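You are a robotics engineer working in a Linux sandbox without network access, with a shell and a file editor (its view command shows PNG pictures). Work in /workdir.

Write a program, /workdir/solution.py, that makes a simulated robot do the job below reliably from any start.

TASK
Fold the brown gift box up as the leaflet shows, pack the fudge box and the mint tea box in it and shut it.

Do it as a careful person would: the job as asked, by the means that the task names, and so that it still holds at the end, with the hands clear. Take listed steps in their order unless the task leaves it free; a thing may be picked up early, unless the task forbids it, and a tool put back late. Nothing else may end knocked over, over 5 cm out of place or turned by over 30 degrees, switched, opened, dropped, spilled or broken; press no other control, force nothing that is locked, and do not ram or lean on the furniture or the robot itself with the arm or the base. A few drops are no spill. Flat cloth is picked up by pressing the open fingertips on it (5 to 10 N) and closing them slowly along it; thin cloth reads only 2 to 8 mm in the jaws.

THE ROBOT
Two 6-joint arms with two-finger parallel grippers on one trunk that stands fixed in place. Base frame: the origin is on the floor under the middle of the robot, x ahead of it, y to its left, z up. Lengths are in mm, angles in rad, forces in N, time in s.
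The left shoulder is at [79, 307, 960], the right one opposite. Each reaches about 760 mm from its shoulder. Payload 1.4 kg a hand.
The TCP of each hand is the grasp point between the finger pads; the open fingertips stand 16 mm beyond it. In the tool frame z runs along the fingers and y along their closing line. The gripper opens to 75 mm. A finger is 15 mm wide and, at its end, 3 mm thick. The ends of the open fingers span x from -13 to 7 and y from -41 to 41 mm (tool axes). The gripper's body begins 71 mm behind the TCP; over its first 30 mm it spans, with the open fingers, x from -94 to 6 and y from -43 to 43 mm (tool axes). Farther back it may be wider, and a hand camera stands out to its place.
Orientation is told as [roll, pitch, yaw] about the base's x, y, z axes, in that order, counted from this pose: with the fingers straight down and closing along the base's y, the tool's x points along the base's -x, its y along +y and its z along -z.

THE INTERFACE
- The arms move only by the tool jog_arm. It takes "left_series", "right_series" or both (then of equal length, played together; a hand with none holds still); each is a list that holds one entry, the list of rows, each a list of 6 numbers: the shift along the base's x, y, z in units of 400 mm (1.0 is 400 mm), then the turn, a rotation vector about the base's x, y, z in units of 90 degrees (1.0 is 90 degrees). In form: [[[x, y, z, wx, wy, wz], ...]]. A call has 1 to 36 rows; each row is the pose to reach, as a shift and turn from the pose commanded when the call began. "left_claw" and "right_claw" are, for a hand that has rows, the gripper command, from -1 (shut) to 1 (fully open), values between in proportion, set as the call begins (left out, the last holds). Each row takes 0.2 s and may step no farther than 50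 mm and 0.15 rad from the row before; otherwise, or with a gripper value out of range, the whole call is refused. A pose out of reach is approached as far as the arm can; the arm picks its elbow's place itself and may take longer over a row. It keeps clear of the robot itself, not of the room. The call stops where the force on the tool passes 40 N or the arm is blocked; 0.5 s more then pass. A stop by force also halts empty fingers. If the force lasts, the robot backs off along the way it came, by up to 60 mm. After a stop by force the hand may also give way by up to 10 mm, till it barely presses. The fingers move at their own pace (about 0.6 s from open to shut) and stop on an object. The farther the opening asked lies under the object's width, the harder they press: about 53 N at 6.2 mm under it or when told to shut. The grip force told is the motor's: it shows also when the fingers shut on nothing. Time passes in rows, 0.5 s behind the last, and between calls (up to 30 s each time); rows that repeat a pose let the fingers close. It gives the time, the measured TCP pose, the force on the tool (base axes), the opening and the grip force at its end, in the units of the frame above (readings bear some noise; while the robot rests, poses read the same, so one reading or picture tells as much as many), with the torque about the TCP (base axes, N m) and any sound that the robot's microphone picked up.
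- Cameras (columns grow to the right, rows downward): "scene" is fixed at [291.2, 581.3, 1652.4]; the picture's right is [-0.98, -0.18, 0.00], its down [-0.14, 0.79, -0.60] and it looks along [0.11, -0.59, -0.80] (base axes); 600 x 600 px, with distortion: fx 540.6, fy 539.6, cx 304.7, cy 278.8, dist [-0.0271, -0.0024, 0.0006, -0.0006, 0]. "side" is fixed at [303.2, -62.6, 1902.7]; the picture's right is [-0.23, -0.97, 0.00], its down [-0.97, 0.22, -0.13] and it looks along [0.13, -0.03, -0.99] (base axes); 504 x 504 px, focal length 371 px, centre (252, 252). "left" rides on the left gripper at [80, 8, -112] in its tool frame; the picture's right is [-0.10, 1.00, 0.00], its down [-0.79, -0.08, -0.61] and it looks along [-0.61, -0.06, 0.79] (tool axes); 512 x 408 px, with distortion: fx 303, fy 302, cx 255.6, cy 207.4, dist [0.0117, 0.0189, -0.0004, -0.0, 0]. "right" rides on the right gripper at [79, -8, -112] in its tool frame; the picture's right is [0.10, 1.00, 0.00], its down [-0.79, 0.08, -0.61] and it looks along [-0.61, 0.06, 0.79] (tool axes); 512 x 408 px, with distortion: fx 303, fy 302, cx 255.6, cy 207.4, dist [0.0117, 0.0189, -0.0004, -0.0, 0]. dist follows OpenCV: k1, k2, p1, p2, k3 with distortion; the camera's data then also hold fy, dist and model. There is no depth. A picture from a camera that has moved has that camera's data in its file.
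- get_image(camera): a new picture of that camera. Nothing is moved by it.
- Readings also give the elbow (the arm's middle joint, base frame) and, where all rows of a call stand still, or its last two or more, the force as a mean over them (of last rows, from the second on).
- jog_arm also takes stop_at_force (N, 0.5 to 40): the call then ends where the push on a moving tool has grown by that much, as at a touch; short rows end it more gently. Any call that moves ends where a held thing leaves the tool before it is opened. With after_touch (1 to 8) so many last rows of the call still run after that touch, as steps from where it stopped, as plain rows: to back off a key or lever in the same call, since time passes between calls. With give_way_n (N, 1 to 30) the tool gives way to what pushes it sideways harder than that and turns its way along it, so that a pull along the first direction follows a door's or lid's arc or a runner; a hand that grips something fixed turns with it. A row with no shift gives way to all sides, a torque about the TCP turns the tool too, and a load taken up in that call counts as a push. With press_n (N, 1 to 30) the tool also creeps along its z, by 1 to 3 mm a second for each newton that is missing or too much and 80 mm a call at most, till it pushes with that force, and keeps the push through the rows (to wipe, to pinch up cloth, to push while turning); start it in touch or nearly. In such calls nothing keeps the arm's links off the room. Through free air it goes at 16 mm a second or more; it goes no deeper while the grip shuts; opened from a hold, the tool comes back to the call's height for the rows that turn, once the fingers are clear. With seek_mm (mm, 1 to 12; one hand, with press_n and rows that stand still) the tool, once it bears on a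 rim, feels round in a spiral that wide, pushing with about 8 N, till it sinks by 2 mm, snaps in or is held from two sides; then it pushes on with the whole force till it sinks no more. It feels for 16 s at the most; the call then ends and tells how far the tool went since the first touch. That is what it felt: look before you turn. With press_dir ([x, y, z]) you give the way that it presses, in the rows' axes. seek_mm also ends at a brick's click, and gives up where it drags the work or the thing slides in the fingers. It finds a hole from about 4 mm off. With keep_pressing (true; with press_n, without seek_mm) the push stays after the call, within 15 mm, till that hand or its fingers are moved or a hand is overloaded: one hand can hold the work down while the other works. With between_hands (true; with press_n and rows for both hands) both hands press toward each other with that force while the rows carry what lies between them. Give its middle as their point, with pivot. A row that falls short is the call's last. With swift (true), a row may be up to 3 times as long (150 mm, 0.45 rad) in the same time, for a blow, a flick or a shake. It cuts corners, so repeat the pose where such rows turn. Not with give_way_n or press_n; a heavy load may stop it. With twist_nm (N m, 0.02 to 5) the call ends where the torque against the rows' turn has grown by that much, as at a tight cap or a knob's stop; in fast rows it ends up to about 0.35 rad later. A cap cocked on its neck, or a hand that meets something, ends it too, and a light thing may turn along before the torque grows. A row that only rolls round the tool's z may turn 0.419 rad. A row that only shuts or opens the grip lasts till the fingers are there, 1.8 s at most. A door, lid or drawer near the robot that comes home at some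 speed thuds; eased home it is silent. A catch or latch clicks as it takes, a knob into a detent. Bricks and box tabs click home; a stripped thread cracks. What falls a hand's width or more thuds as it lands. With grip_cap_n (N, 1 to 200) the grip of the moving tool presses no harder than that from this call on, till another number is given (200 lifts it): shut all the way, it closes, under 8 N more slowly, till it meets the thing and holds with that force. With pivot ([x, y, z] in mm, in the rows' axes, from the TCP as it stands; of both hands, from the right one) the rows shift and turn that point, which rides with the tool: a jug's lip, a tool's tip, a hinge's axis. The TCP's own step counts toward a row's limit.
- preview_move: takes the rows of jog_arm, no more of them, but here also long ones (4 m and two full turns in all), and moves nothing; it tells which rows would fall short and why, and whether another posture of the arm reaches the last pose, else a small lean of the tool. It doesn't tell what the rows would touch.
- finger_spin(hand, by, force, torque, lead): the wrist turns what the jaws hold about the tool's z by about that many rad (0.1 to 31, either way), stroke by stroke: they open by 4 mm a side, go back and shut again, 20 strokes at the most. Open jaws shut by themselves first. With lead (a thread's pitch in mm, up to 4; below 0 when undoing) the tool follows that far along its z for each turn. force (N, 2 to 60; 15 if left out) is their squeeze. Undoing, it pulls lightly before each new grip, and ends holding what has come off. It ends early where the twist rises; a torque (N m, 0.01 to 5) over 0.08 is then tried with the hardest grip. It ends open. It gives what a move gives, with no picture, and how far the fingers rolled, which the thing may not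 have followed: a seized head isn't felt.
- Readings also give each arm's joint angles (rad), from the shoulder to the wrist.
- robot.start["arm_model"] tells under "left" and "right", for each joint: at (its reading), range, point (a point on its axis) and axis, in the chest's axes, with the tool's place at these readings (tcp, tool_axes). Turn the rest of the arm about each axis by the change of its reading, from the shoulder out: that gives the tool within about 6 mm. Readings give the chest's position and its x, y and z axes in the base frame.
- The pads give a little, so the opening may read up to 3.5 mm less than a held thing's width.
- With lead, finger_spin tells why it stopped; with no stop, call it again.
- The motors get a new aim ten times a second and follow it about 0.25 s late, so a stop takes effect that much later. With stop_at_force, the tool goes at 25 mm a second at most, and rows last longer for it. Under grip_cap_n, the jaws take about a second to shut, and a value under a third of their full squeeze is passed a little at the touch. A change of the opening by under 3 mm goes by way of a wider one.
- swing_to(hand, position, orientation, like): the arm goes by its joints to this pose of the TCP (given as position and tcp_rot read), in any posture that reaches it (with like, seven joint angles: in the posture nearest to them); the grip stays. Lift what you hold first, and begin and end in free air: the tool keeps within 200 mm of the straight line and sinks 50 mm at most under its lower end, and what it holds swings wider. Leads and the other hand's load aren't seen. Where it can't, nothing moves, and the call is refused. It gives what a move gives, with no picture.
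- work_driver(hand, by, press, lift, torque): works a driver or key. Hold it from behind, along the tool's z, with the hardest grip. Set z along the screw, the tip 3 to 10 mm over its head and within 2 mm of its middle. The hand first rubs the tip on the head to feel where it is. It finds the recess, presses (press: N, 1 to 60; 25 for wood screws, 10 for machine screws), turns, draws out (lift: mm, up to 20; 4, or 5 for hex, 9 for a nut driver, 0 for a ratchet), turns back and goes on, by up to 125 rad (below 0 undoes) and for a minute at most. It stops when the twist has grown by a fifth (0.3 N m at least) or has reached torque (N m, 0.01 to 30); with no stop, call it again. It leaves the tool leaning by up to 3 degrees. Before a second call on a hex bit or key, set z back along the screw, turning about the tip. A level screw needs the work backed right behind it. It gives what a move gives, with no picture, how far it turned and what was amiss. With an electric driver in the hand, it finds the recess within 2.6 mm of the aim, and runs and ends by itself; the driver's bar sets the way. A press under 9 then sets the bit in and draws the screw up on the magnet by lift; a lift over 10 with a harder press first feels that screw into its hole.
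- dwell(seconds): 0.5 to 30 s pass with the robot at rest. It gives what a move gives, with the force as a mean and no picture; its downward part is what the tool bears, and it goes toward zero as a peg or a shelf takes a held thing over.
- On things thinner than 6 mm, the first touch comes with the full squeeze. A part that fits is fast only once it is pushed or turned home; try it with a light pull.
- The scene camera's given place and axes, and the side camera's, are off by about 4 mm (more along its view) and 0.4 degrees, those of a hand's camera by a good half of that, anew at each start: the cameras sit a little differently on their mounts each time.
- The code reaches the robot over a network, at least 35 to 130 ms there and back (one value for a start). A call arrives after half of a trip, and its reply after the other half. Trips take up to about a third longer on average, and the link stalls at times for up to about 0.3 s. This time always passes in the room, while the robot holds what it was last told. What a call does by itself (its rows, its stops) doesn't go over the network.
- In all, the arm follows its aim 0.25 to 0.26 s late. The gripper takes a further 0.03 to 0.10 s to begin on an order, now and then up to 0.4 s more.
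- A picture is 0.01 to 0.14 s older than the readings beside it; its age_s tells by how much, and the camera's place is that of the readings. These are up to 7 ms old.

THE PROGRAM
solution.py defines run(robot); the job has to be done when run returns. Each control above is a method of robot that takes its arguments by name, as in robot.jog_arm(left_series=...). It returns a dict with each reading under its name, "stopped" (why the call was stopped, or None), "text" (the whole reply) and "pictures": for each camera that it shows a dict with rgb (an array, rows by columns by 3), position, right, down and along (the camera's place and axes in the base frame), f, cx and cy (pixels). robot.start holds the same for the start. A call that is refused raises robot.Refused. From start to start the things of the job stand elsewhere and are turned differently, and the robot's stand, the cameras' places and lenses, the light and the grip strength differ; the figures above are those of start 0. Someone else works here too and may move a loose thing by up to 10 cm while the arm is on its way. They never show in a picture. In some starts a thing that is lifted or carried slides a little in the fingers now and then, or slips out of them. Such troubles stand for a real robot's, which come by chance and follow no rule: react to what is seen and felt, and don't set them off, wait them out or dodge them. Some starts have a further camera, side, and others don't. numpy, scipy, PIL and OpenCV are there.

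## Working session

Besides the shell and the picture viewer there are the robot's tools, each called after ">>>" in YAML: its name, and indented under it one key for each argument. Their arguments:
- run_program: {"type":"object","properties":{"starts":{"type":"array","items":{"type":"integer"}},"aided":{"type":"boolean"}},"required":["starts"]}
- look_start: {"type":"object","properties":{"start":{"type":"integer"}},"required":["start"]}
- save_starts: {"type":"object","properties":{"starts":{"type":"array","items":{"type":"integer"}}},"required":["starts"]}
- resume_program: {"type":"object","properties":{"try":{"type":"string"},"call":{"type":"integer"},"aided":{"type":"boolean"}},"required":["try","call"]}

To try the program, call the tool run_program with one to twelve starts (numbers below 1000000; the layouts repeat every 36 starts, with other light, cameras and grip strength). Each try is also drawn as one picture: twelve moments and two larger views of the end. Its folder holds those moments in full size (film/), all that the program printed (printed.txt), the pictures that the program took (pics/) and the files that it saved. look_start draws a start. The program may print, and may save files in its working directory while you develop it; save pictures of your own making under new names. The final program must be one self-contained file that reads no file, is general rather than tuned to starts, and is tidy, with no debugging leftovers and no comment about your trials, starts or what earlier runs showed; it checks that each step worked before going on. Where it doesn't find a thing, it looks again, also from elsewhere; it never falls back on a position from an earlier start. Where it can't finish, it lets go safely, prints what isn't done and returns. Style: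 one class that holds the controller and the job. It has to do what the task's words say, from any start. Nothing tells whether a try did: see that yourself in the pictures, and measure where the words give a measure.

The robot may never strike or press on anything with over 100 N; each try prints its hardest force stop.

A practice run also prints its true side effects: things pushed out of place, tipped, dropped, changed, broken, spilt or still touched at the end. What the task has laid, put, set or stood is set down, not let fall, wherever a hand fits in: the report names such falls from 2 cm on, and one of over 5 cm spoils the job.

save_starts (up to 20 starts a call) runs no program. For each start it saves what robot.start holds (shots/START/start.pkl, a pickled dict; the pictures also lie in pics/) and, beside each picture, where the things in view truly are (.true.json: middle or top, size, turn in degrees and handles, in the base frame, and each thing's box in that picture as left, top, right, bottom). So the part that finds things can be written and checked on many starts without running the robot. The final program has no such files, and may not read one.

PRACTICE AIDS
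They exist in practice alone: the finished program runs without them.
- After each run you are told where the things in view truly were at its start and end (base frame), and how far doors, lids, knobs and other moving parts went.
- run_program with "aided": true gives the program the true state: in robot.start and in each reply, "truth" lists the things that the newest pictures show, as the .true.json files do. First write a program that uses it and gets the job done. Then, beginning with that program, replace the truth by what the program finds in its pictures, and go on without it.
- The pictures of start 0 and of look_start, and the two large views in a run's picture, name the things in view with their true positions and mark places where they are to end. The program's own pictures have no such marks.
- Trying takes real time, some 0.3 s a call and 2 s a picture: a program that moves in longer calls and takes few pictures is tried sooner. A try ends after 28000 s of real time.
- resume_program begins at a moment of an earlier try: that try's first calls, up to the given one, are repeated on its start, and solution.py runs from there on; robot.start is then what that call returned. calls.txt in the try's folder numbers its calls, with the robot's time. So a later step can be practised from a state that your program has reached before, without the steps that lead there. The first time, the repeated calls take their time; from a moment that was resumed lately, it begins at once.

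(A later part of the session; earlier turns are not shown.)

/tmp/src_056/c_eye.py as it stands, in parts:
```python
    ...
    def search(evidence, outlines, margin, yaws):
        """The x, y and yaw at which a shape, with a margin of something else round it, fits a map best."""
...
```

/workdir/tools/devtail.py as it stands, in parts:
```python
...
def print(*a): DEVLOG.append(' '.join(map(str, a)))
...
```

```bash
cd /workdir && sed -n '/def look(/,/def footprint/p' src/c_eye.py | head -330
```

```text
    def look(self, name):
        """A new picture with its camera's true place, and what its colours say about each pixel."""
        picture = self.robot.get_image(camera=name)['pictures'][name]
        axes = Rotation.from_matrix(np.c_[picture['right'], picture['down'], picture['along']]).as_matrix()
        view = SimpleNamespace(
            name=name, position=np.array(picture['position']), axes=axes, centre=vec(picture['cx'], picture['cy']),
            focal=vec(picture['f'], picture.get('fy', picture['f'])), lens=picture.get('dist', np.zeros(5)))
        if name in HANDS:
            view.joints = self.joints(name)
            tip, axes = self.chain(name, self.motors(name))[:2]
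            view.tip, view.tool, _ = self.true_pose(name)
            view.position = view.tip + view.tool @ (axes.T @ (view.position - tip) + self.arms[name].camera_shift)
            view.axes = view.tool @ axes.T @ view.axes
        else:
            view.tip = view.position
            view = self.shifted(view, self.fixed[name])
        red, green, blue = np.log(cv2.GaussianBlur(picture['rgb'].astype(np.float32), (0, 0), 0.7) + 4).transpose(2, 0, 1)
        warm, light, tint = red - blue, (red + green + blue) / 3, green - red
        view.clear = self.clear_of_arms(view, light.shape)
        if name not in self.tones:
            seen = view.clear & self.draw(view, [self.rectangle(300, 750, -450, 450)], light.shape)
            seen &= light > np.percentile(light[seen], 35) if seen.any() else False
            grey = seen & (warm < np.percentile(warm[seen], 15) + 0.15) if seen.any() else view.clear
            self.tones[name] = [np.median(layer[grey]) for layer in (warm, light, tint)]
        warm, view.light, view.tint = (layer - tone for layer, tone in zip((warm, light, tint), self.tones[name]))
        colour = np.clip(view.light + 2.4, 0, 1)
        view.items = dict(zip(ITEMS, ((-2 * view.tint - np.clip(warm, 0, 1.1)) * colour > 0.16, view.tint * colour > 0.11)))
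        view.warm = warm + 0.55 * np.clip(view.light, -0.9, 0)
        lit = view.clear & (view.light > -1.15)
        view.card = np.clip((view.warm - 0.22) / 0.14, -1, 1) * lit
        return view

    @staticmethod
    def shifted(view, change):
        """The view after its hand, or a fixed camera, has shifted and turned a little."""
        view, spin = copy(view), expm(change[3:])
        view.position = view.tip + change[:3] + spin @ (view.position - view.tip)
        view.axes = spin @ view.axes
        return view

    @staticmethod
    def project(view, points):
        """Pixels of points, and their depths."""
        seen = (points - view.position) @ view.axes
        depth = seen[..., 2]
        flat = seen[..., :2] / np.maximum(depth, 5)[..., None]
        square = np.minimum((flat ** 2).sum(-1, keepdims=True), 1.5)
        flat = flat * (1 + square * (view.lens[0] + square * view.lens[1]))
        return flat * view.focal + view.centre, depth

    @staticmethod
    def rectangle(x0, x1, y0, y1):
        return np.array([(x0, y0, TABLE), (x1, y0, TABLE), (x1, y1, TABLE), (x0, y1, TABLE)], float)

    def draw(self, view, polygons, shape=None):
        """The pixels that these polygons cover."""
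        mask = np.zeros(view.card.shape if shape is None else shape, np.uint8)
        for polygon in polygons:
            if np.linalg.norm(polygon[2] - polygon[0]) > 400:
                polygon = np.linspace(polygon, np.roll(polygon, -1, 0), 20, False, axis=1).reshape(-1, 3)
            pixels, depth = self.project(view, polygon)
            if (depth > 10).sum() > 2:
                cv2.fillPoly(mask, [np.round(pixels[depth > 10] * 8).astype(np.int32)], 1, shift=3)
        return mask > 0

    def cover(self, view, solid, mask=None):
        """Marks the pixels that a convex solid covers."""
        mask = np.zeros(view.card.shape, np.uint8) if mask is None else mask
        pixels, depth = self.project(view, solid)
        if (depth > 10).sum() > 2:
            cv2.fillConvexPoly(mask, cv2.convexHull(np.round(pixels[depth > 10] * 8).astype(np.int32)), 1, shift=3)
        return mask > 0

    def clear_of_arms(self, view, shape):
        """The pixels that the robot's trunk, arms and fingers leave free."""
        mask = np.zeros(shape, np.uint8)
        self.cover(view, np.array([(x, y, z) for x in (-120, 25, 152) for y in range(-450, 451, 60) for z in TRUNK]), mask)
        for hand in HANDS:
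            tip, axes, _ = self.true_pose(hand)
            _, _, axis, point = self.chain(hand, self.joints(hand))
            solids = [np.r_[FINGER * (1, 0, 1), FINGER][[0, 1, 2, k, 6, 7, 8, 9, k + 7, 13]] * (1, s, 1)
                      + (0, s * self.gap(hand) / 2, 0) for s in (1, -1) for k in (2, 3, 4, 5)]
            solids.append(np.array([(x, y, z) for x in (-94, 6) for y in (-46, 46) for z in (-85, -115)]))
            for solid in solids:
                self.cover(view, tip + solid @ axes.T, mask)
            if hand == view.name:
                continue
            wrist, camera = tip + axes @ vec(-44, 0, -125), tip + axes @ vec(80, 0, -128)
            elbow = point[2] + 55 * unit(np.cross(point[3] - point[2], axis[2]) * np.sign(axis[2] @ np.cross(
                point[2] - point[1], point[3] - point[2])))
            for start, end, radius in ((point[0], point[1], 60), (point[1], point[2], 48), (point[2], elbow, 52),
                                       (elbow, point[3], 42), (point[3], wrist, 42), (wrist, camera, 12),
                                       (camera, camera, 26), (point[4], point[4] + 40 * SIDE[hand] * axis[4], 42)):
                for pixel, depth in zip(*self.project(view, np.linspace(start, end, 10))):
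                    if depth > radius:
                        cv2.circle(mask, tuple(map(int, pixel)), int(view.focal[0] * radius / depth), 1, -1)
        return cv2.dilate(mask, np.ones((11, 11) if view.name in HANDS else (5, 5))) == 0

    def from_above(self, view, layer, height=0.0):
        """A picture's layer as a map of the plane at this height over the table."""
        pixels, depth = self.project(view, np.dstack([MAP_X, MAP_Y, np.full_like(MAP_X, TABLE + height)]))
        pixels = np.where(depth[..., None] > 20, pixels, -9).astype(np.float32)
        return cv2.remap(layer.astype(np.float32), pixels[..., 0], pixels[..., 1], cv2.INTER_LINEAR)

    @staticmethod
    def search(evidence, outlines, margin, yaws):
        """The x, y and yaw at which a shape, with a margin of something else round it, fits a map best."""
        half = int(max(np.abs(outline).max() for outline in outlines) * 1.1 / CELL) + margin + 2
        best = -np.inf, None
        for yaw in yaws:
            inside = np.zeros((2 * half + 1,) * 2, np.uint8)
            for outline in outlines:
                cells = (outline[:, :2] @ turn('z', yaw)[:2, :2].T)[:, ::-1] / CELL + half
                cv2.fillPoly(inside, [np.round(cells * 8).astype(np.int32)], 1, shift=3)
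            around = cv2.dilate(inside, np.ones((2 * margin + 1,) * 2)) - inside
            kernel = (inside / inside.sum() - around / max(around.sum(), 1)).astype(np.float32) / 2
            score = cv2.filter2D(evidence.astype(np.float32), -1, kernel, borderType=cv2.BORDER_CONSTANT)
            cell = np.unravel_index(score.argmax(), score.shape)
            if score[cell] > best[0]:
                best = score[cell], vec(MAP_X[cell], MAP_Y[cell], yaw)
        return best

    @staticmethod
    def climb(score, x, steps, rounds=4):
        """Pattern search for the best score, with steps that halve."""
        best = score(x)
        for steps in (np.diag(steps) / 2 ** k for k in range(rounds)):
            for _ in range(12):
                before = best
                for step in np.r_[steps, -steps]:
                    value = score(x + step)
                    if value > best:
                        best, x = value, x + step
                if best == before:
                    break
        return x

    def find_edges(self, view, polygons, reach):
        """Points along the polygons' outline, and how far off the edge of card lies from each."""
        corners = np.vstack(polygons)
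        offsets = np.cumsum([0] + [len(polygon) for polygon in polygons])
        following = np.concatenate([np.roll(np.arange(a, b), -1) for a, b in zip(offsets, offsets[1:])])
        counts = (np.linalg.norm(corners[following] - corners, axis=1) // 6).astype(int)
        first = np.repeat(np.arange(len(corners)), counts)
        share = np.concatenate([(np.arange(n) + 0.5) / n for n in counts if n])[:, None]
        blend = np.zeros((len(first), len(corners)))
        np.put_along_axis(blend, np.c_[first, following[first]], np.c_[1 - share, share], 1)
        pixels, depth = self.project(view, blend @ corners)
        along = self.project(view, blend @ corners + 0.01 * (corners[following] - corners)[first])[0] - pixels
        normal = along[:, ::-1] * (1, -1) / (np.linalg.norm(along, axis=1, keepdims=True) + 1e-9)

        def sample(layer, distances, outside=0.0):
            spots = pixels[:, None] + normal[:, None] * np.asarray(distances)[:, None]
            return map_coordinates(layer.astype(np.float32), [spots[..., 1], spots[..., 0]], order=1, cval=outside)

        covered = self.draw(view, polygons)
        normal *= np.sign(sample(covered, [-2.5]) - sample(covered, [2.5]))
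        keep = (depth > 40) & (sample(covered, [2.5, 5]).max(1) < 0.1) & (sample(view.clear, [-4, 0, 4]).min(1) > 0.9)
        blend, pixels, normal = blend[keep], pixels[keep], normal[keep]
        distances = np.arange(-reach - 3, reach + 3.1, 0.5)
        card, warm, light, clear = (sample(layer, distances) for layer in (view.card, view.warm, view.light, view.clear))
        inner, outer = slice(4, -8), slice(8, -4)
        score = (np.minimum(warm[:, inner], 0.5) - np.maximum(warm[:, outer], 0)) * 3
        score += np.clip(light[:, inner] - light[:, outer], 0, 0.6) * 1.5
        score *= (card[:, :-12] > 0.2) & (card[:, 12:] < 0.1) & (clear[:, :-12] > 0.9) & (clear[:, 12:] > 0.9)
        distances = distances[6:-6]
        peak = score.max(1, keepdims=True, initial=0)
        weight = np.clip(score - 0.6 * peak, 0, None) * (np.abs(distances - distances[score.argmax(1)][:, None]) < 2)
        offset = (weight * distances).sum(1) / (weight.sum(1) + 1e-9)
        return blend, normal, (pixels * normal).sum(1) + offset, peak[:, 0] > 0.35

    def match(self, scene, x, spread, reaches, slack=None):
        """Fits x so that each outline in scene(x), a list of (view, polygons), lies on the edges seen.

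        Gives x, what the pictures tell about it (inverse covariance) and the share of the outline found.
        """
        count = len(x)
        slack = [1e-3] * len(scene(x)) if slack is None else slack
        prior = np.diag(np.r_[spread, np.repeat(slack, 2)] ** -2.0)
        start, change = x, np.zeros(len(prior))
        for reach in reaches:
            edges = [self.find_edges(view, polygons, reach) for view, polygons in scene(x)]
            found = np.concatenate([edge[3] for edge in edges])

            def misses(x):
                return np.concatenate([(self.project(view, blend @ np.vstack(polygons))[0] * normal).sum(1) - target
                                       for (view, polygons), (blend, normal, target, _) in zip(scene(x), edges)])

            miss = misses(x)
            slope = np.zeros((len(miss), len(prior)))
            slope[:, :count] = np.array([(misses(x + step) - miss) / step.sum() for step in np.diag(spread) / 100]).T
            rows = np.cumsum([0] + [len(edge[3]) for edge in edges])
            for i, edge in enumerate(edges):
                slope[rows[i]:rows[i + 1], count + 2 * i:count + 2 * i + 2] = edge[1]
            miss = miss - slope[:, :count] @ change[:count]
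            for i in range(6):
                weight = 0.3 * found / (1 + ((miss + slope @ change) / max(reach / (2 + i), 0.7)) ** 2)
                told = slope.T @ (slope * weight[:, None])
                change = -np.linalg.solve(told + prior, slope.T @ (weight * miss))
            x = start + change[:count]
        hits = found & (np.abs(miss + slope @ change) < 1.5)
        return x, told[:count, :count], hits.sum() / (len(hits) + 15)

    # ------------------------------------------------------------------ the things on the table

    def panels(self, box=None, angles=None, level=1.5):
        """The outlines of the box's panels in the base frame; level is the depth within the card."""
        x, y, yaw = self.box if box is None else box
        angles = {**self.angles, **(angles or {})}
        frames, outlines = {None: (turn('z', yaw), vec(x, y, TABLE + 1.5))}, []
        for name, (parent, point, axis, outline) in PANELS.items():
            rotation, shift = frames[parent]
            fold, point = expm(vec(*axis, 0) * np.radians(angles[name])), vec(*point, 0)
            frames[name] = rotation, shift = rotation @ fold, shift + rotation @ (point - fold @ point)
            outlines.append(np.c_[outline, np.full(len(outline), level - 1.5)] @ rotation.T + shift)
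        return outlines

    def find_blank(self, views):
        """Finds the flat blank and gives how sure that is."""
        weights = [0.4 if view.name in HANDS else 1.0 for view in views]
        maps = [weight * self.from_above(view, view.card * (view.warm < 0.66)) for weight, view in zip(weights, views)]
        evidence = sum(maps) / np.maximum(sum(np.abs(layer) for layer in maps), 0.4)
        flat = [np.array(panel[3], float) for panel in PANELS.values()]
        score, box = self.search(evidence, flat, 4, np.arange(-180, 180, 5))
        self.box, _, _ = self.match(lambda box: [(view, self.panels(box, level=3)) for view in views], box,
                                    vec(20, 20, 5), (8, 5, 3, 3), [30 if view.name in HANDS else 3 for view in views])
        return score

    def align_fixed(self, views):
        """Sets each fixed camera so that it sees the flat blank where it is taken to be."""
        flat = self.panels(level=3)
        for view in views:
            change, _, support = self.match(lambda x: [(self.shifted(view, x), flat)], np.zeros(6),
                                            vec(5, 5, 5, 0.008, 0.008, 0.008), (8, 5, 3, 3))
            if support > 0.3:
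                self.fixed[view.name] = self.fixed[view.name] + change

    def learn_errors(self, view, sightings):
        """Learns from a hand's picture of the flat blank how its readings are off. Gives whether it fitted."""
        arm, flat = self.arms[view.name], self.panels(level=3)
        _, _, jacobian, effect = self.error_model(view.name, view.joints)
        play = jacobian @ jacobian.T * np.radians(0.2) ** 2 + np.diag(vec(0.5, 0.5, 0.5, 0.002, 0.002, 0.002) ** 2)
        doubt = effect @ arm.doubt @ effect.T + play
        spread, change = np.sqrt(np.diag(doubt)), np.zeros(6)
        if spread[3:].max() > 0.015:
            def overlap(x):
                inside = self.draw(self.shifted(view, x), flat)
                return 2 * view.card[inside].sum() - view.card[cv2.dilate(np.uint8(inside), np.ones((21, 21))) > 0].sum()

            change = self.climb(overlap, change, spread, 3)
        change, told, support = self.match(lambda x: [(self.shifted(view, x), flat)], change, 2 * spread, (14, 8, 5, 3, 3))
        if support < 0.6:
            return False
        sightings.append((effect, effect @ arm.errors + change, np.linalg.solve(np.eye(6) + told @ play, told)))
        trust = np.ones(len(sightings))
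        for _ in range(8):
            arm.doubt = np.linalg.inv(np.diag(HIDDEN ** -2.0) + sum(
                share * effect.T @ weight @ effect for share, (effect, _, weight) in zip(trust, sightings)))
            arm.errors = arm.doubt @ sum(
                share * effect.T @ weight @ seen for share, (effect, seen, weight) in zip(trust, sightings))
            trust = [1 / (1 + (seen - effect @ arm.errors) @ weight @ (seen - effect @ arm.errors) / 15)
                     for effect, seen, weight in sightings]
        return trust[-1] > 0.3

    def learn_fingertips(self, hand, views):
        """Finds where the camera sits against the open fingertips, from their corners in its pictures."""
        view, arm = views[-1], self.arms[hand]
        light = np.percentile([other.light for other in views], 70, axis=0).astype(np.float32)
        corners = np.array([(APEX[0], s * (self.gap(hand) / 2 + APEX[1]), 0) for s in (1, -1)]) @ view.tool.T + view.tip
        seen = []
        for x, y in self.project(view, corners)[0].astype(int):
            window = cv2.resize(np.exp(light[y - 22:y + 22, x - 22:x + 22]), None, fx=4, fy=4, interpolation=cv2.INTER_CUBIC)
            dark = window < (np.median(window[:30]) + np.percentile(window[-30:], 10)) / 2
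            labels = cv2.connectedComponents(np.uint8(dark))[1]
            rows, columns = np.nonzero(labels == np.bincount(labels[-1], labels[-1] > 0).argmax())
            top = rows < rows.min() + 8
            seen.append(vec(columns[top].mean(), rows[top].mean()) / 4 + (x - 22.375, y - 22.375))

        def miss(shift):
            return (self.project(view, corners - view.tool @ shift)[0] - seen).ravel()

        slope = np.array([miss(step) - miss(np.zeros(3)) for step in np.eye(3)]).T
        shift = -np.linalg.solve(slope.T @ slope + 0.1 * np.eye(3), slope.T @ miss(np.zeros(3)))
        if np.abs(shift).max() < 7 and np.abs(miss(shift)).max() < 2.5:
            arm.camera_shift = arm.camera_shift + shift
            arm.errors[15:18] -= shift

    def map_room(self, views):
        """Finds the table's edges, and the left front corner and the turn of the leaflet that stands on it."""
        seen = [self.from_above(view, view.clear) > 0.99 for view in views]
        grey = sum(self.from_above(view, (view.card < -0.3) * 2.0 - 1) * mask for view, mask in zip(views, seen))
        grey = np.clip(grey / np.maximum(sum(seen), 1), -0.6, 0.6) - 0.05
        grey[self.footprint(self.panels(), 10)] = 0.5

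        def best_run(profile):
            total = np.r_[0, np.cumsum(profile)]
            return np.unravel_index(np.triu(total[None] - total[:, None]).argmax(), (len(total),) * 2)

        front, back = best_run(grey[:, np.abs(MAP_Y[0]) < 350].sum(1))
        right, left = best_run(grey[front:front + int(350 / CELL)].sum(0))
        self.table = MAP_X[front, 0], MAP_X[back - 1, 0], MAP_Y[0, right], MAP_Y[0, left - 1]

        rises, counts = np.zeros_like(MAP_X), np.zeros_like(MAP_X)
        for view in views:
            paper = self.from_above(view, view.light + 0.5 * view.warm)
            usable = self.from_above(view, view.clear & (view.card < 0.7)) > 0.99
            usable = usable[:-3] & usable[3:]
            rises[1:-2] += (np.clip(paper[3:] - paper[:-3], 0, 0.35) - 0.12) * usable
            counts[1:-2] += usable
        rises = np.where(MAP_X > self.table[0] + 250, rises / (counts + 0.5), -0.1)
        rises[self.footprint(self.panels(), 0)] = -0.1
        strip = np.array([(-4, LEAFLET[0] / 2), (4, LEAFLET[0] / 2), (4, -LEAFLET[0] / 2), (-4, -LEAFLET[0] / 2)])
        _, (x, y, yaw) = self.search(rises, [strip], 0, np.arange(-35, 35, 1.5))
        self.leaflet = vec(x - sin(yaw) * LEAFLET[0] / 2, y + cos(yaw) * LEAFLET[0] / 2, yaw)

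    @staticmethod
    def footprint(polygons, margin):
```

```bash
cd /workdir && cat runs/05[6-9]*/dev.txt runs/06*/dev.txt | grep SHOWS | python3 -c "
import sys,re,collections
D=collections.defaultdict(list)
for l in sys.stdin:
    m=re.search(r'SHOWS (.*) (-?[\d.]+) true (\S+)',l); D[m[1]].append((float(m[2]),m[3]))
for k,v in D.items(): print(k,' '.join(f'{a:.1f}/{b[:2]}' for a,b in sorted(v)))
"; cat src/d_prep.py
```

```text
front wall -0.8/8. 0.9/84 0.9/86 0.9/85 0.9/83 0.9/85 0.9/85 1.0/84 1.0/84 1.0/85 1.0/84 1.0/85 1.0/83
back wall 0.8/82 0.9/82 0.9/82 0.9/82 0.9/82 0.9/82 0.9/82 0.9/82 0.9/82 0.9/82 0.9/82 0.9/82
left back ear 0.8/88 0.8/90 0.9/87 0.9/88 0.9/85 0.9/86 0.9/88 0.9/93 0.9/87 0.9/90 0.9/88
left front ear -0.3/93 0.1/92 0.4/92 0.7/92 0.7/91 0.8/87 0.8/93 0.8/93 0.9/94 0.9/93 1.0/90
right back ear 0.9/87 0.9/86 0.9/87 0.9/88 0.9/89 0.9/90 0.9/86 0.9/88 0.9/84 0.9/85 0.9/86
right front ear 0.1/96 0.7/90 0.7/94 0.8/93 0.8/93 0.8/91 0.8/93 0.9/93 0.9/92 0.9/93 0.9/93
right outer wall 0.5/47 0.5/48 0.5/48 0.6/48 0.7/49 0.7/49 0.8/46 0.8/49 0.9/48 0.9/49 0.9/49
left outer wall 0.7/49 0.7/49 0.8/48 0.8/49 0.9/47 0.9/48 0.9/49 0.9/49 0.9/49
left lid wing 0.8/86 0.8/86 0.9/88 0.9/88
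right lid wing 0.7/86 0.9/85 0.9/84 0.9/88
tuck flap 0.9/40 0.9/40 0.9/41 1.0/40 1.0/63 1.0/64 1.0/68 1.0/72
lid -0.9/56 -0.8/58 -0.8/56 -0.7/55 -0.6/56 -0.6/56 -0.6/56 -0.5/58 -0.2/56 0.3/30 0.9/90

    # ------------------------------------------------------------------ getting ready

    def hover(self, place, y=0.0):
        """Both hands, open, to this place of the left hand and to its mirror image."""
        self.swing({hand: self.at(hand, place[:3], tool(*place[3:]), box=(0, y, 0)) for hand in HANDS},
                   dict.fromkeys(HANDS, OPEN))

    def park(self, *hands):
        """Takes hands, by way of a height over the walls, to where they are clear of the box and see it."""
        ways = {}
        for hand in hands or HANDS:
            tip, axes, _ = self.true_pose(hand, self.arms[hand].aim)
            goal = self.at(hand, PARK[:3], tool(*PARK[3:]), box=(0, self.box[1], 0))
            ways[hand] = [(tip, axes, np.zeros(3)), (np.maximum(tip, (0, -np.inf, TABLE + 100)), axes, np.zeros(3)), goal]
        self.move(ways, step=40)

    def calibrate(self):
        """Finds the flat blank and learns from it where the cameras and the fingertips truly are."""
        def look_from(place):
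            self.hover(place)
            return [self.look(name) for name in (*HANDS, *self.fixed)]

        for arm in self.arms.values():
            arm.errors, arm.doubt, arm.camera_shift = np.zeros(len(HIDDEN)), np.diag(HIDDEN ** 2.0), np.zeros(3)
        for place in SURVEY:
            views = look_from(place)
            if self.find_blank(views) > 0.55:
                break
        else:
            raise RuntimeError('the blank is not to be seen')
        self.align_fixed(views[2:])
        good, sightings = {hand: [] for hand in HANDS}, {hand: [] for hand in HANDS}
        for spot in CALIBRATION:
            self.hover(spot, 0.6 * self.box[1])
            for view in map(self.look, HANDS):
                if self.learn_errors(view, sightings[view.name]):
                    good[view.name].append(view)
        self.trace(f'good {[len(seen) for seen in good.values()]}')
        before, views = self.box, look_from(place)
        self.find_blank(views)
        if np.abs(self.box - before).max() > 6 or min(map(len, good.values())) < 5:
            raise RuntimeError('the pictures of the blank do not agree')
        for hand in HANDS:
            self.learn_fingertips(hand, good[hand])
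        self.map_room(views + good['left'][2:] + good['right'][2:])
```

```bash
cd /workdir && sed -n '/def footprint/,$p' src/c_eye.py
```

```text
    def footprint(polygons, margin):
        """The map's cells under these polygons or within the margin of them."""
        mask = np.zeros(MAP_X.shape, np.uint8)
        for polygon in polygons:
            cells = (polygon[:, 1::-1] - (MAP_Y[0, 0], MAP_X[0, 0])) / CELL
            cv2.fillPoly(mask, [np.round(cells * 8).astype(np.int32)], 1, shift=3)
        return cv2.distanceTransform(1 - mask, cv2.DIST_L2, 3) * CELL <= margin

    def leaflet_faces(self):
        """The leaflet's foot and its leaning board."""
        width, depth, height = LEAFLET
        foot = np.array([(0, 0, 0), (depth, 0, 0), (depth, -width, 0), (0, -width, 0)])
        board = np.array([(0, 0, 0), (0.53 * height, 0, height), (0.53 * height, -width, height), (0, -width, 0)])
        return [face @ turn('z', self.leaflet[2]).T + (*self.leaflet[:2], TABLE) for face in (foot, board)]

    def look_at_table(self, names=None):
        """Pictures in which only what has the bare table behind it counts."""
        views = [self.look(name) for name in names or (*HANDS, *self.fixed)]
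        for view in views:
            size = np.ones((13, 13) if view.name in HANDS else (5, 5))
            bare = self.draw(view, [self.rectangle(*self.table)]) & ~self.draw(view, self.leaflet_faces())
            view.clear &= cv2.erode(np.uint8(bare), size) > 0
            view.card = view.card * view.clear * (view.tint > -0.45)
        return views

    def measure(self, *hinges, by=None, views=None, wide=False):
        """Measures where the box stands, as one hand sees it if that is named, and the angles of these hinges.

        Gives the share of the box's outline that was found.
        """
        views = views or self.look_at_table()

        def outlines(x):
            return self.panels(x[:3], dict(zip(hinges, x[3:])))

        def overlap(x):
            polygons = outlines(x)
            return sum(view.card[self.draw(view, polygons)].sum() / (3 if view.name in HANDS else 1) for view in views)

        x = np.r_[self.box, [self.angles[name] for name in hinges]]
        if wide:
            seeds = [x + np.r_[dx, dy, yaw, np.zeros(len(hinges))] for yaw in (-30, -15, 0, 15, 30)
                     for dx in range(-120, 121, 30) for dy in range(-120, 121, 30)]
            x = max(seeds, key=overlap)
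        x = self.climb(overlap, x, np.r_[16, 16, 4, [16] * len(hinges)], 3)
        x, _, support = self.match(lambda x: [(view, polygons) for polygons in [outlines(x)] for view in views], x,
                                   np.r_[5, 5, 2, [6] * len(hinges)], (5, 3, 3),
                                   [0.5 if view.name == by else 3.0 if view.name in HANDS else 0.7 for view in views])
        self.box = x[:3]
        self.angles.update(zip(hinges, x[3:]))
        return support

    def shows(self, views, name, instead):
        """How far the pictures speak for a hinge's supposed angle (1) or for another one instead (-1)."""
        supposed, other = self.panels(), self.panels(angles={name: instead})
        votes = np.concatenate([((self.draw(view, supposed) * 1.0 - self.draw(view, other)) * view.card).ravel()
                                / (3 if view.name in HANDS else 1) for view in views])
        return votes.sum() / (np.abs(votes).sum() + 30)

    @staticmethod
    def item_corners(name, place, height=0.0):
        return (CORNERS * ITEMS[name]) @ turn('z', place[2]).T + (*place[:2], TABLE + height)

    def spot_item(self, name, views):
        """Where on the table a small box lies in these pictures, or None."""
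        maps = [cv2.morphologyEx(self.from_above(view, view.items[name] & view.clear, 15), cv2.MORPH_CLOSE, np.ones((5, 5)))
                for view in views]
        seen = sum(self.from_above(view, view.clear, 15) for view in views)
        evidence = (2 * np.clip(1.5 * sum(maps) / np.maximum(seen, 0.7), 0, 1) - 1) * np.minimum(seen, 1)
        evidence[~self.footprint([self.rectangle(*self.table)], 20)] = -1
        outline = (CORNERS * ITEMS[name])[[0, 2, 6, 4]]
        score, place = self.search(evidence, [outline], 3, np.arange(-90, 90, 6))
        return place if score > 0.4 else None

    def fit_item(self, name, view, corners, x, steps):
        """Fits x so that the solid corners(x) covers a small box in a picture. Also gives how well it does."""
        pixels = cv2.morphologyEx(np.uint8(view.items[name] & view.clear), cv2.MORPH_OPEN, np.ones((3, 3)))
        labels = cv2.connectedComponents(cv2.dilate(pixels, np.ones((15, 15))))[1] * pixels
        votes = np.bincount(labels[self.cover(view, corners(x))], minlength=2)[1:]
        if votes.max() < 100:
            return x, 0.0
        blob = cv2.findNonZero(np.uint8(np.isin(labels, 1 + np.flatnonzero(votes > 0.1 * votes.max()))))
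        shape = cv2.fillConvexPoly(np.zeros_like(pixels), cv2.convexHull(blob), 1) > 0
        known = view.clear & (shape | (view.light < 0.35))
        evidence = (2.0 * shape - 1) * known
        x = self.climb(lambda x: evidence[self.cover(view, corners(x))].sum(), x, steps, 5)
        model = self.cover(view, corners(x))
        return x, (model & shape & known).sum() / ((model | shape) & known).sum()
```

```bash
cd /workdir && for s in 14 22; do echo "-- $s"; grep -n -B4 -A3 "FAIL.*\(pick\|store\|pack\|set_down\)" runs/057_start$s/dev.txt | sed 's/\[ */[/g; s/  */ /g; s/| .*//' | cut -c1-170; done; grep -c "gripped L\|gripped R" runs/05[67]*/dev.txt; grep "in hand" runs/05[67]*/dev.txt | cut -d' ' -f1-8 | cut -c6-70
```

```text
-- 14
7-#48 item [199. 339. -4.] 0.89 L[26 383 77] e[-3 0 0] a1 F[-1 -1 1] g75.0 R[-19 356 185] e[-1 3 -5] a1 F[1 0 2] g75.1 
8-#50 item [207.5 339.5 -4.5] 0.95 L[12 388 76] e[-2 0 -1] a1 F[3 0 0] g75.0 R[-19 356 185] e[-1 3 -5] a1 F[1 0 0] g75.1 
9-#52 gripped L[5 392 9] e[0 -1 0] a0 F[1 -1 0] g51.8 R[-19 356 185] e[-1 2 -5] a1 F[0 0 1] g75.1 
10- #54 NOTE ['stopped in row 13 (left hand): the held thing left the tool; the commanded pose is now the measured one']
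11:#54 FAIL store<make_room<lay_blank L[193 429 38] e[0 0 0] a0 F[3 0 -1] g10.9 R[-19 356 185] e[0 0 0] a0 F[0 0 -1] g75.1 
12-Trouble in the step "lay the blank in reach": the arms stopped: stopped in row 13 (left hand): the held thing left the tool; the commanded pose is now the measured one
13-#66 EST 0.94 [305. -40.2 15.2] d[0.2 0.5 0. ] 
14-#69 item [325.2 395.3 -2.8] 0.96 L[131 415 79] e[-2 1 0] a1 F[-1 0 2] g74.6 R[-18 352 190] e[0 -1 0] a0 F[1 0 0] g75.1 
-- 22
143-#358 EST 0.69 [426. 1.6 -3. ] d[6. 7.1 -3. ] 
144-#361 item [497.4 425.4 0.4] 0.97 L[9 424 68] e[-3 -1 -2] a1 F[-1 0 0] g74.9 R[-32 356 188] e[0 0 0] a0 F[0 0 1] g35.0 
145-#363 gripped L[48 428 9] e[-1 1 0] a0 F[-1 0 1] g51.6 R[-32 356 188] e[0 0 0] a0 F[0 -1 0] g35.0 
146- #364 NOTE ['stopped in row 3 (left hand): the held thing left the tool; the commanded pose is now the measured one']
147:#364 FAIL pick<pack<pack_item L[48 427 34] e[0 0 0] a0 F[0 0 0] g18.8 R[-32 355 188] e[0 0 0] a0 F[0 0 0] g35.0 
148-Trouble in the step "pack the fudge box": the arms stopped: stopped in row 3 (left hand): the held thing left the tool; the commanded pose is now the measured one.
149-#376 EST 0.67 [426. 1.9 -3.2] d[0.1 0.3 -0.2] 
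150-#379 item [491.6 424.6 1.6] 0.96 L[2 423 68] e[-4 -1 -2] a1 F[1 0 0] g74.8 R[-29 347 187] e[-2 -1 -3] a1 F[0 0 2] g75.3 
runs/056_start0/dev.txt:1
runs/056_start1/dev.txt:2
runs/056_start14/dev.txt:1
runs/056_start15/dev.txt:2
runs/056_start22/dev.txt:1
runs/056_start23/dev.txt:4
runs/056_start28/dev.txt:0
runs/056_start3/dev.txt:0
runs/056_start31/dev.txt:3
runs/056_start5/dev.txt:3
runs/056_start6/dev.txt:5
runs/056_start9/dev.txt:16
runs/057_start0/dev.txt:4
runs/057_start14/dev.txt:6
runs/057_start22/dev.txt:5
runs/057_start23/dev.txt:1
runs/057_start3/dev.txt:5
runs/057_start6/dev.txt:3
056_start0/dev.txt:#52 in hand [ 6.8 -4. ] 0.95
056_start1/dev.txt:#52 in hand [ 1.5 -1. ] 0.98
056_start14/dev.txt:#54 in hand [-0.6  0.2] 0.98 L[197
056_start15/dev.txt:#52 in hand [ 0.8 -4.4] 0.95 L[-20
056_start22/dev.txt:#56 in hand [-0.7  0.1] 0.98 L[104
056_start23/dev.txt:#66 in hand [-6.1 -4.1] 0.90 L[ 26
056_start31/dev.txt:#52 in hand [0.  0.5] 0.98 L[359
056_start31/dev.txt:#68 in hand [ 5.1 -3.2] 0.98 L[275
056_start5/dev.txt:#73 in hand [-6. -4.] 0.87 L[-228 
056_start5/dev.txt:#112 in hand [-1.5 -0.5] 0.95 L[205 343
056_start6/dev.txt:#52 in hand [0.8 0.1] 0.99 L[ 
056_start6/dev.txt:#68 in hand [-11.3  -4. ] 0.95
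056_start9/dev.txt:#52 in hand [0.8 0. ] 0.95 L[193
056_start9/dev.txt:#70 in hand [0.5 1.5] 0.94 L[ 61
056_start9/dev.txt:#88 in hand [-0.7 -0.9] 0.94 L[ 62
056_start9/dev.txt:#106 in hand [0.8 0.1] 0.95 L[ 62
056_start9/dev.txt:#135 in hand [5.2 0. ] 0.97 L[133
056_start9/dev.txt:#153 in hand [ 6.7 -3.1] 0.97 L[127
056_start9/dev.txt:#171 in hand [-1.5 -0.5] 0.94 L[127 319
056_start9/dev.txt:#201 in hand [-0.8  0. ] 0.95
056_start9/dev.txt:#219 in hand [ 7.4 -3.6] 0.97 L[151
056_start9/dev.txt:#237 in hand [-0. -0.] 0.94 L[149 311
056_start9/dev.txt:#260 in hand [0.9 0.7] 0.95 L[150 311
056_start9/dev.txt:#278 in hand [0. 0.] 0.96 L[150 311
056_start9/dev.txt:#296 in hand [ 6.8 -3.9] 0.97 L[150
056_start9/dev.txt:#388 in hand [-0.8 -1. ] 0.95 L[146
056_start9/dev.txt:#406 in hand [0.1 0.1] 0.95 L[147 312
056_start9/dev.txt:#424 in hand [0.7 0.4] 0.94 L[147 312
057_start0/dev.txt:#53 in hand [ 0.  -0.5] 0.94
057_start0/dev.txt:#376 in hand [ 0.7 -0.1] 0.98 L[-22
057_start0/dev.txt:#397 in hand [0.8 0.1] 0.96 R[-17 187
057_start14/dev.txt:#74 in hand [-0.7  0.6] 0.99 L[194
057_start14/dev.txt:#383 in hand [ 6.7 -3.6] 0.94 L[-21
057_start14/dev.txt:#402 in hand [-1.6 -7.8] 0.95 L[-71 342
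057_start14/dev.txt:#419 in hand [1.3 0.3] 0.93 R[-18 188
057_start22/dev.txt:#53 in hand [-0.7  0. ] 0.97
057_start22/dev.txt:#384 in hand [-0.8  3.5] 0.96 L[-23
057_start22/dev.txt:#403 in hand [6. 4.] 0.97 R[-18 189
057_start3/dev.txt:#54 in hand [0.8 0.5] 0.96 L[ 81
057_start3/dev.txt:#71 in hand [0.3 1.3] 0.93 L[ -7
057_start3/dev.txt:#397 in hand [-0.8 -0.1] 0.92 L[-22 190
057_start3/dev.txt:#416 in hand [ 5.9 -0.1] 0.95 R[-17
057_start6/dev.txt:#53 in hand [-0.6 -0.3] 0.96 L[ 
057_start6/dev.txt:#70 in hand [-6.7 -3.9] 0.97 L[-67 344
```

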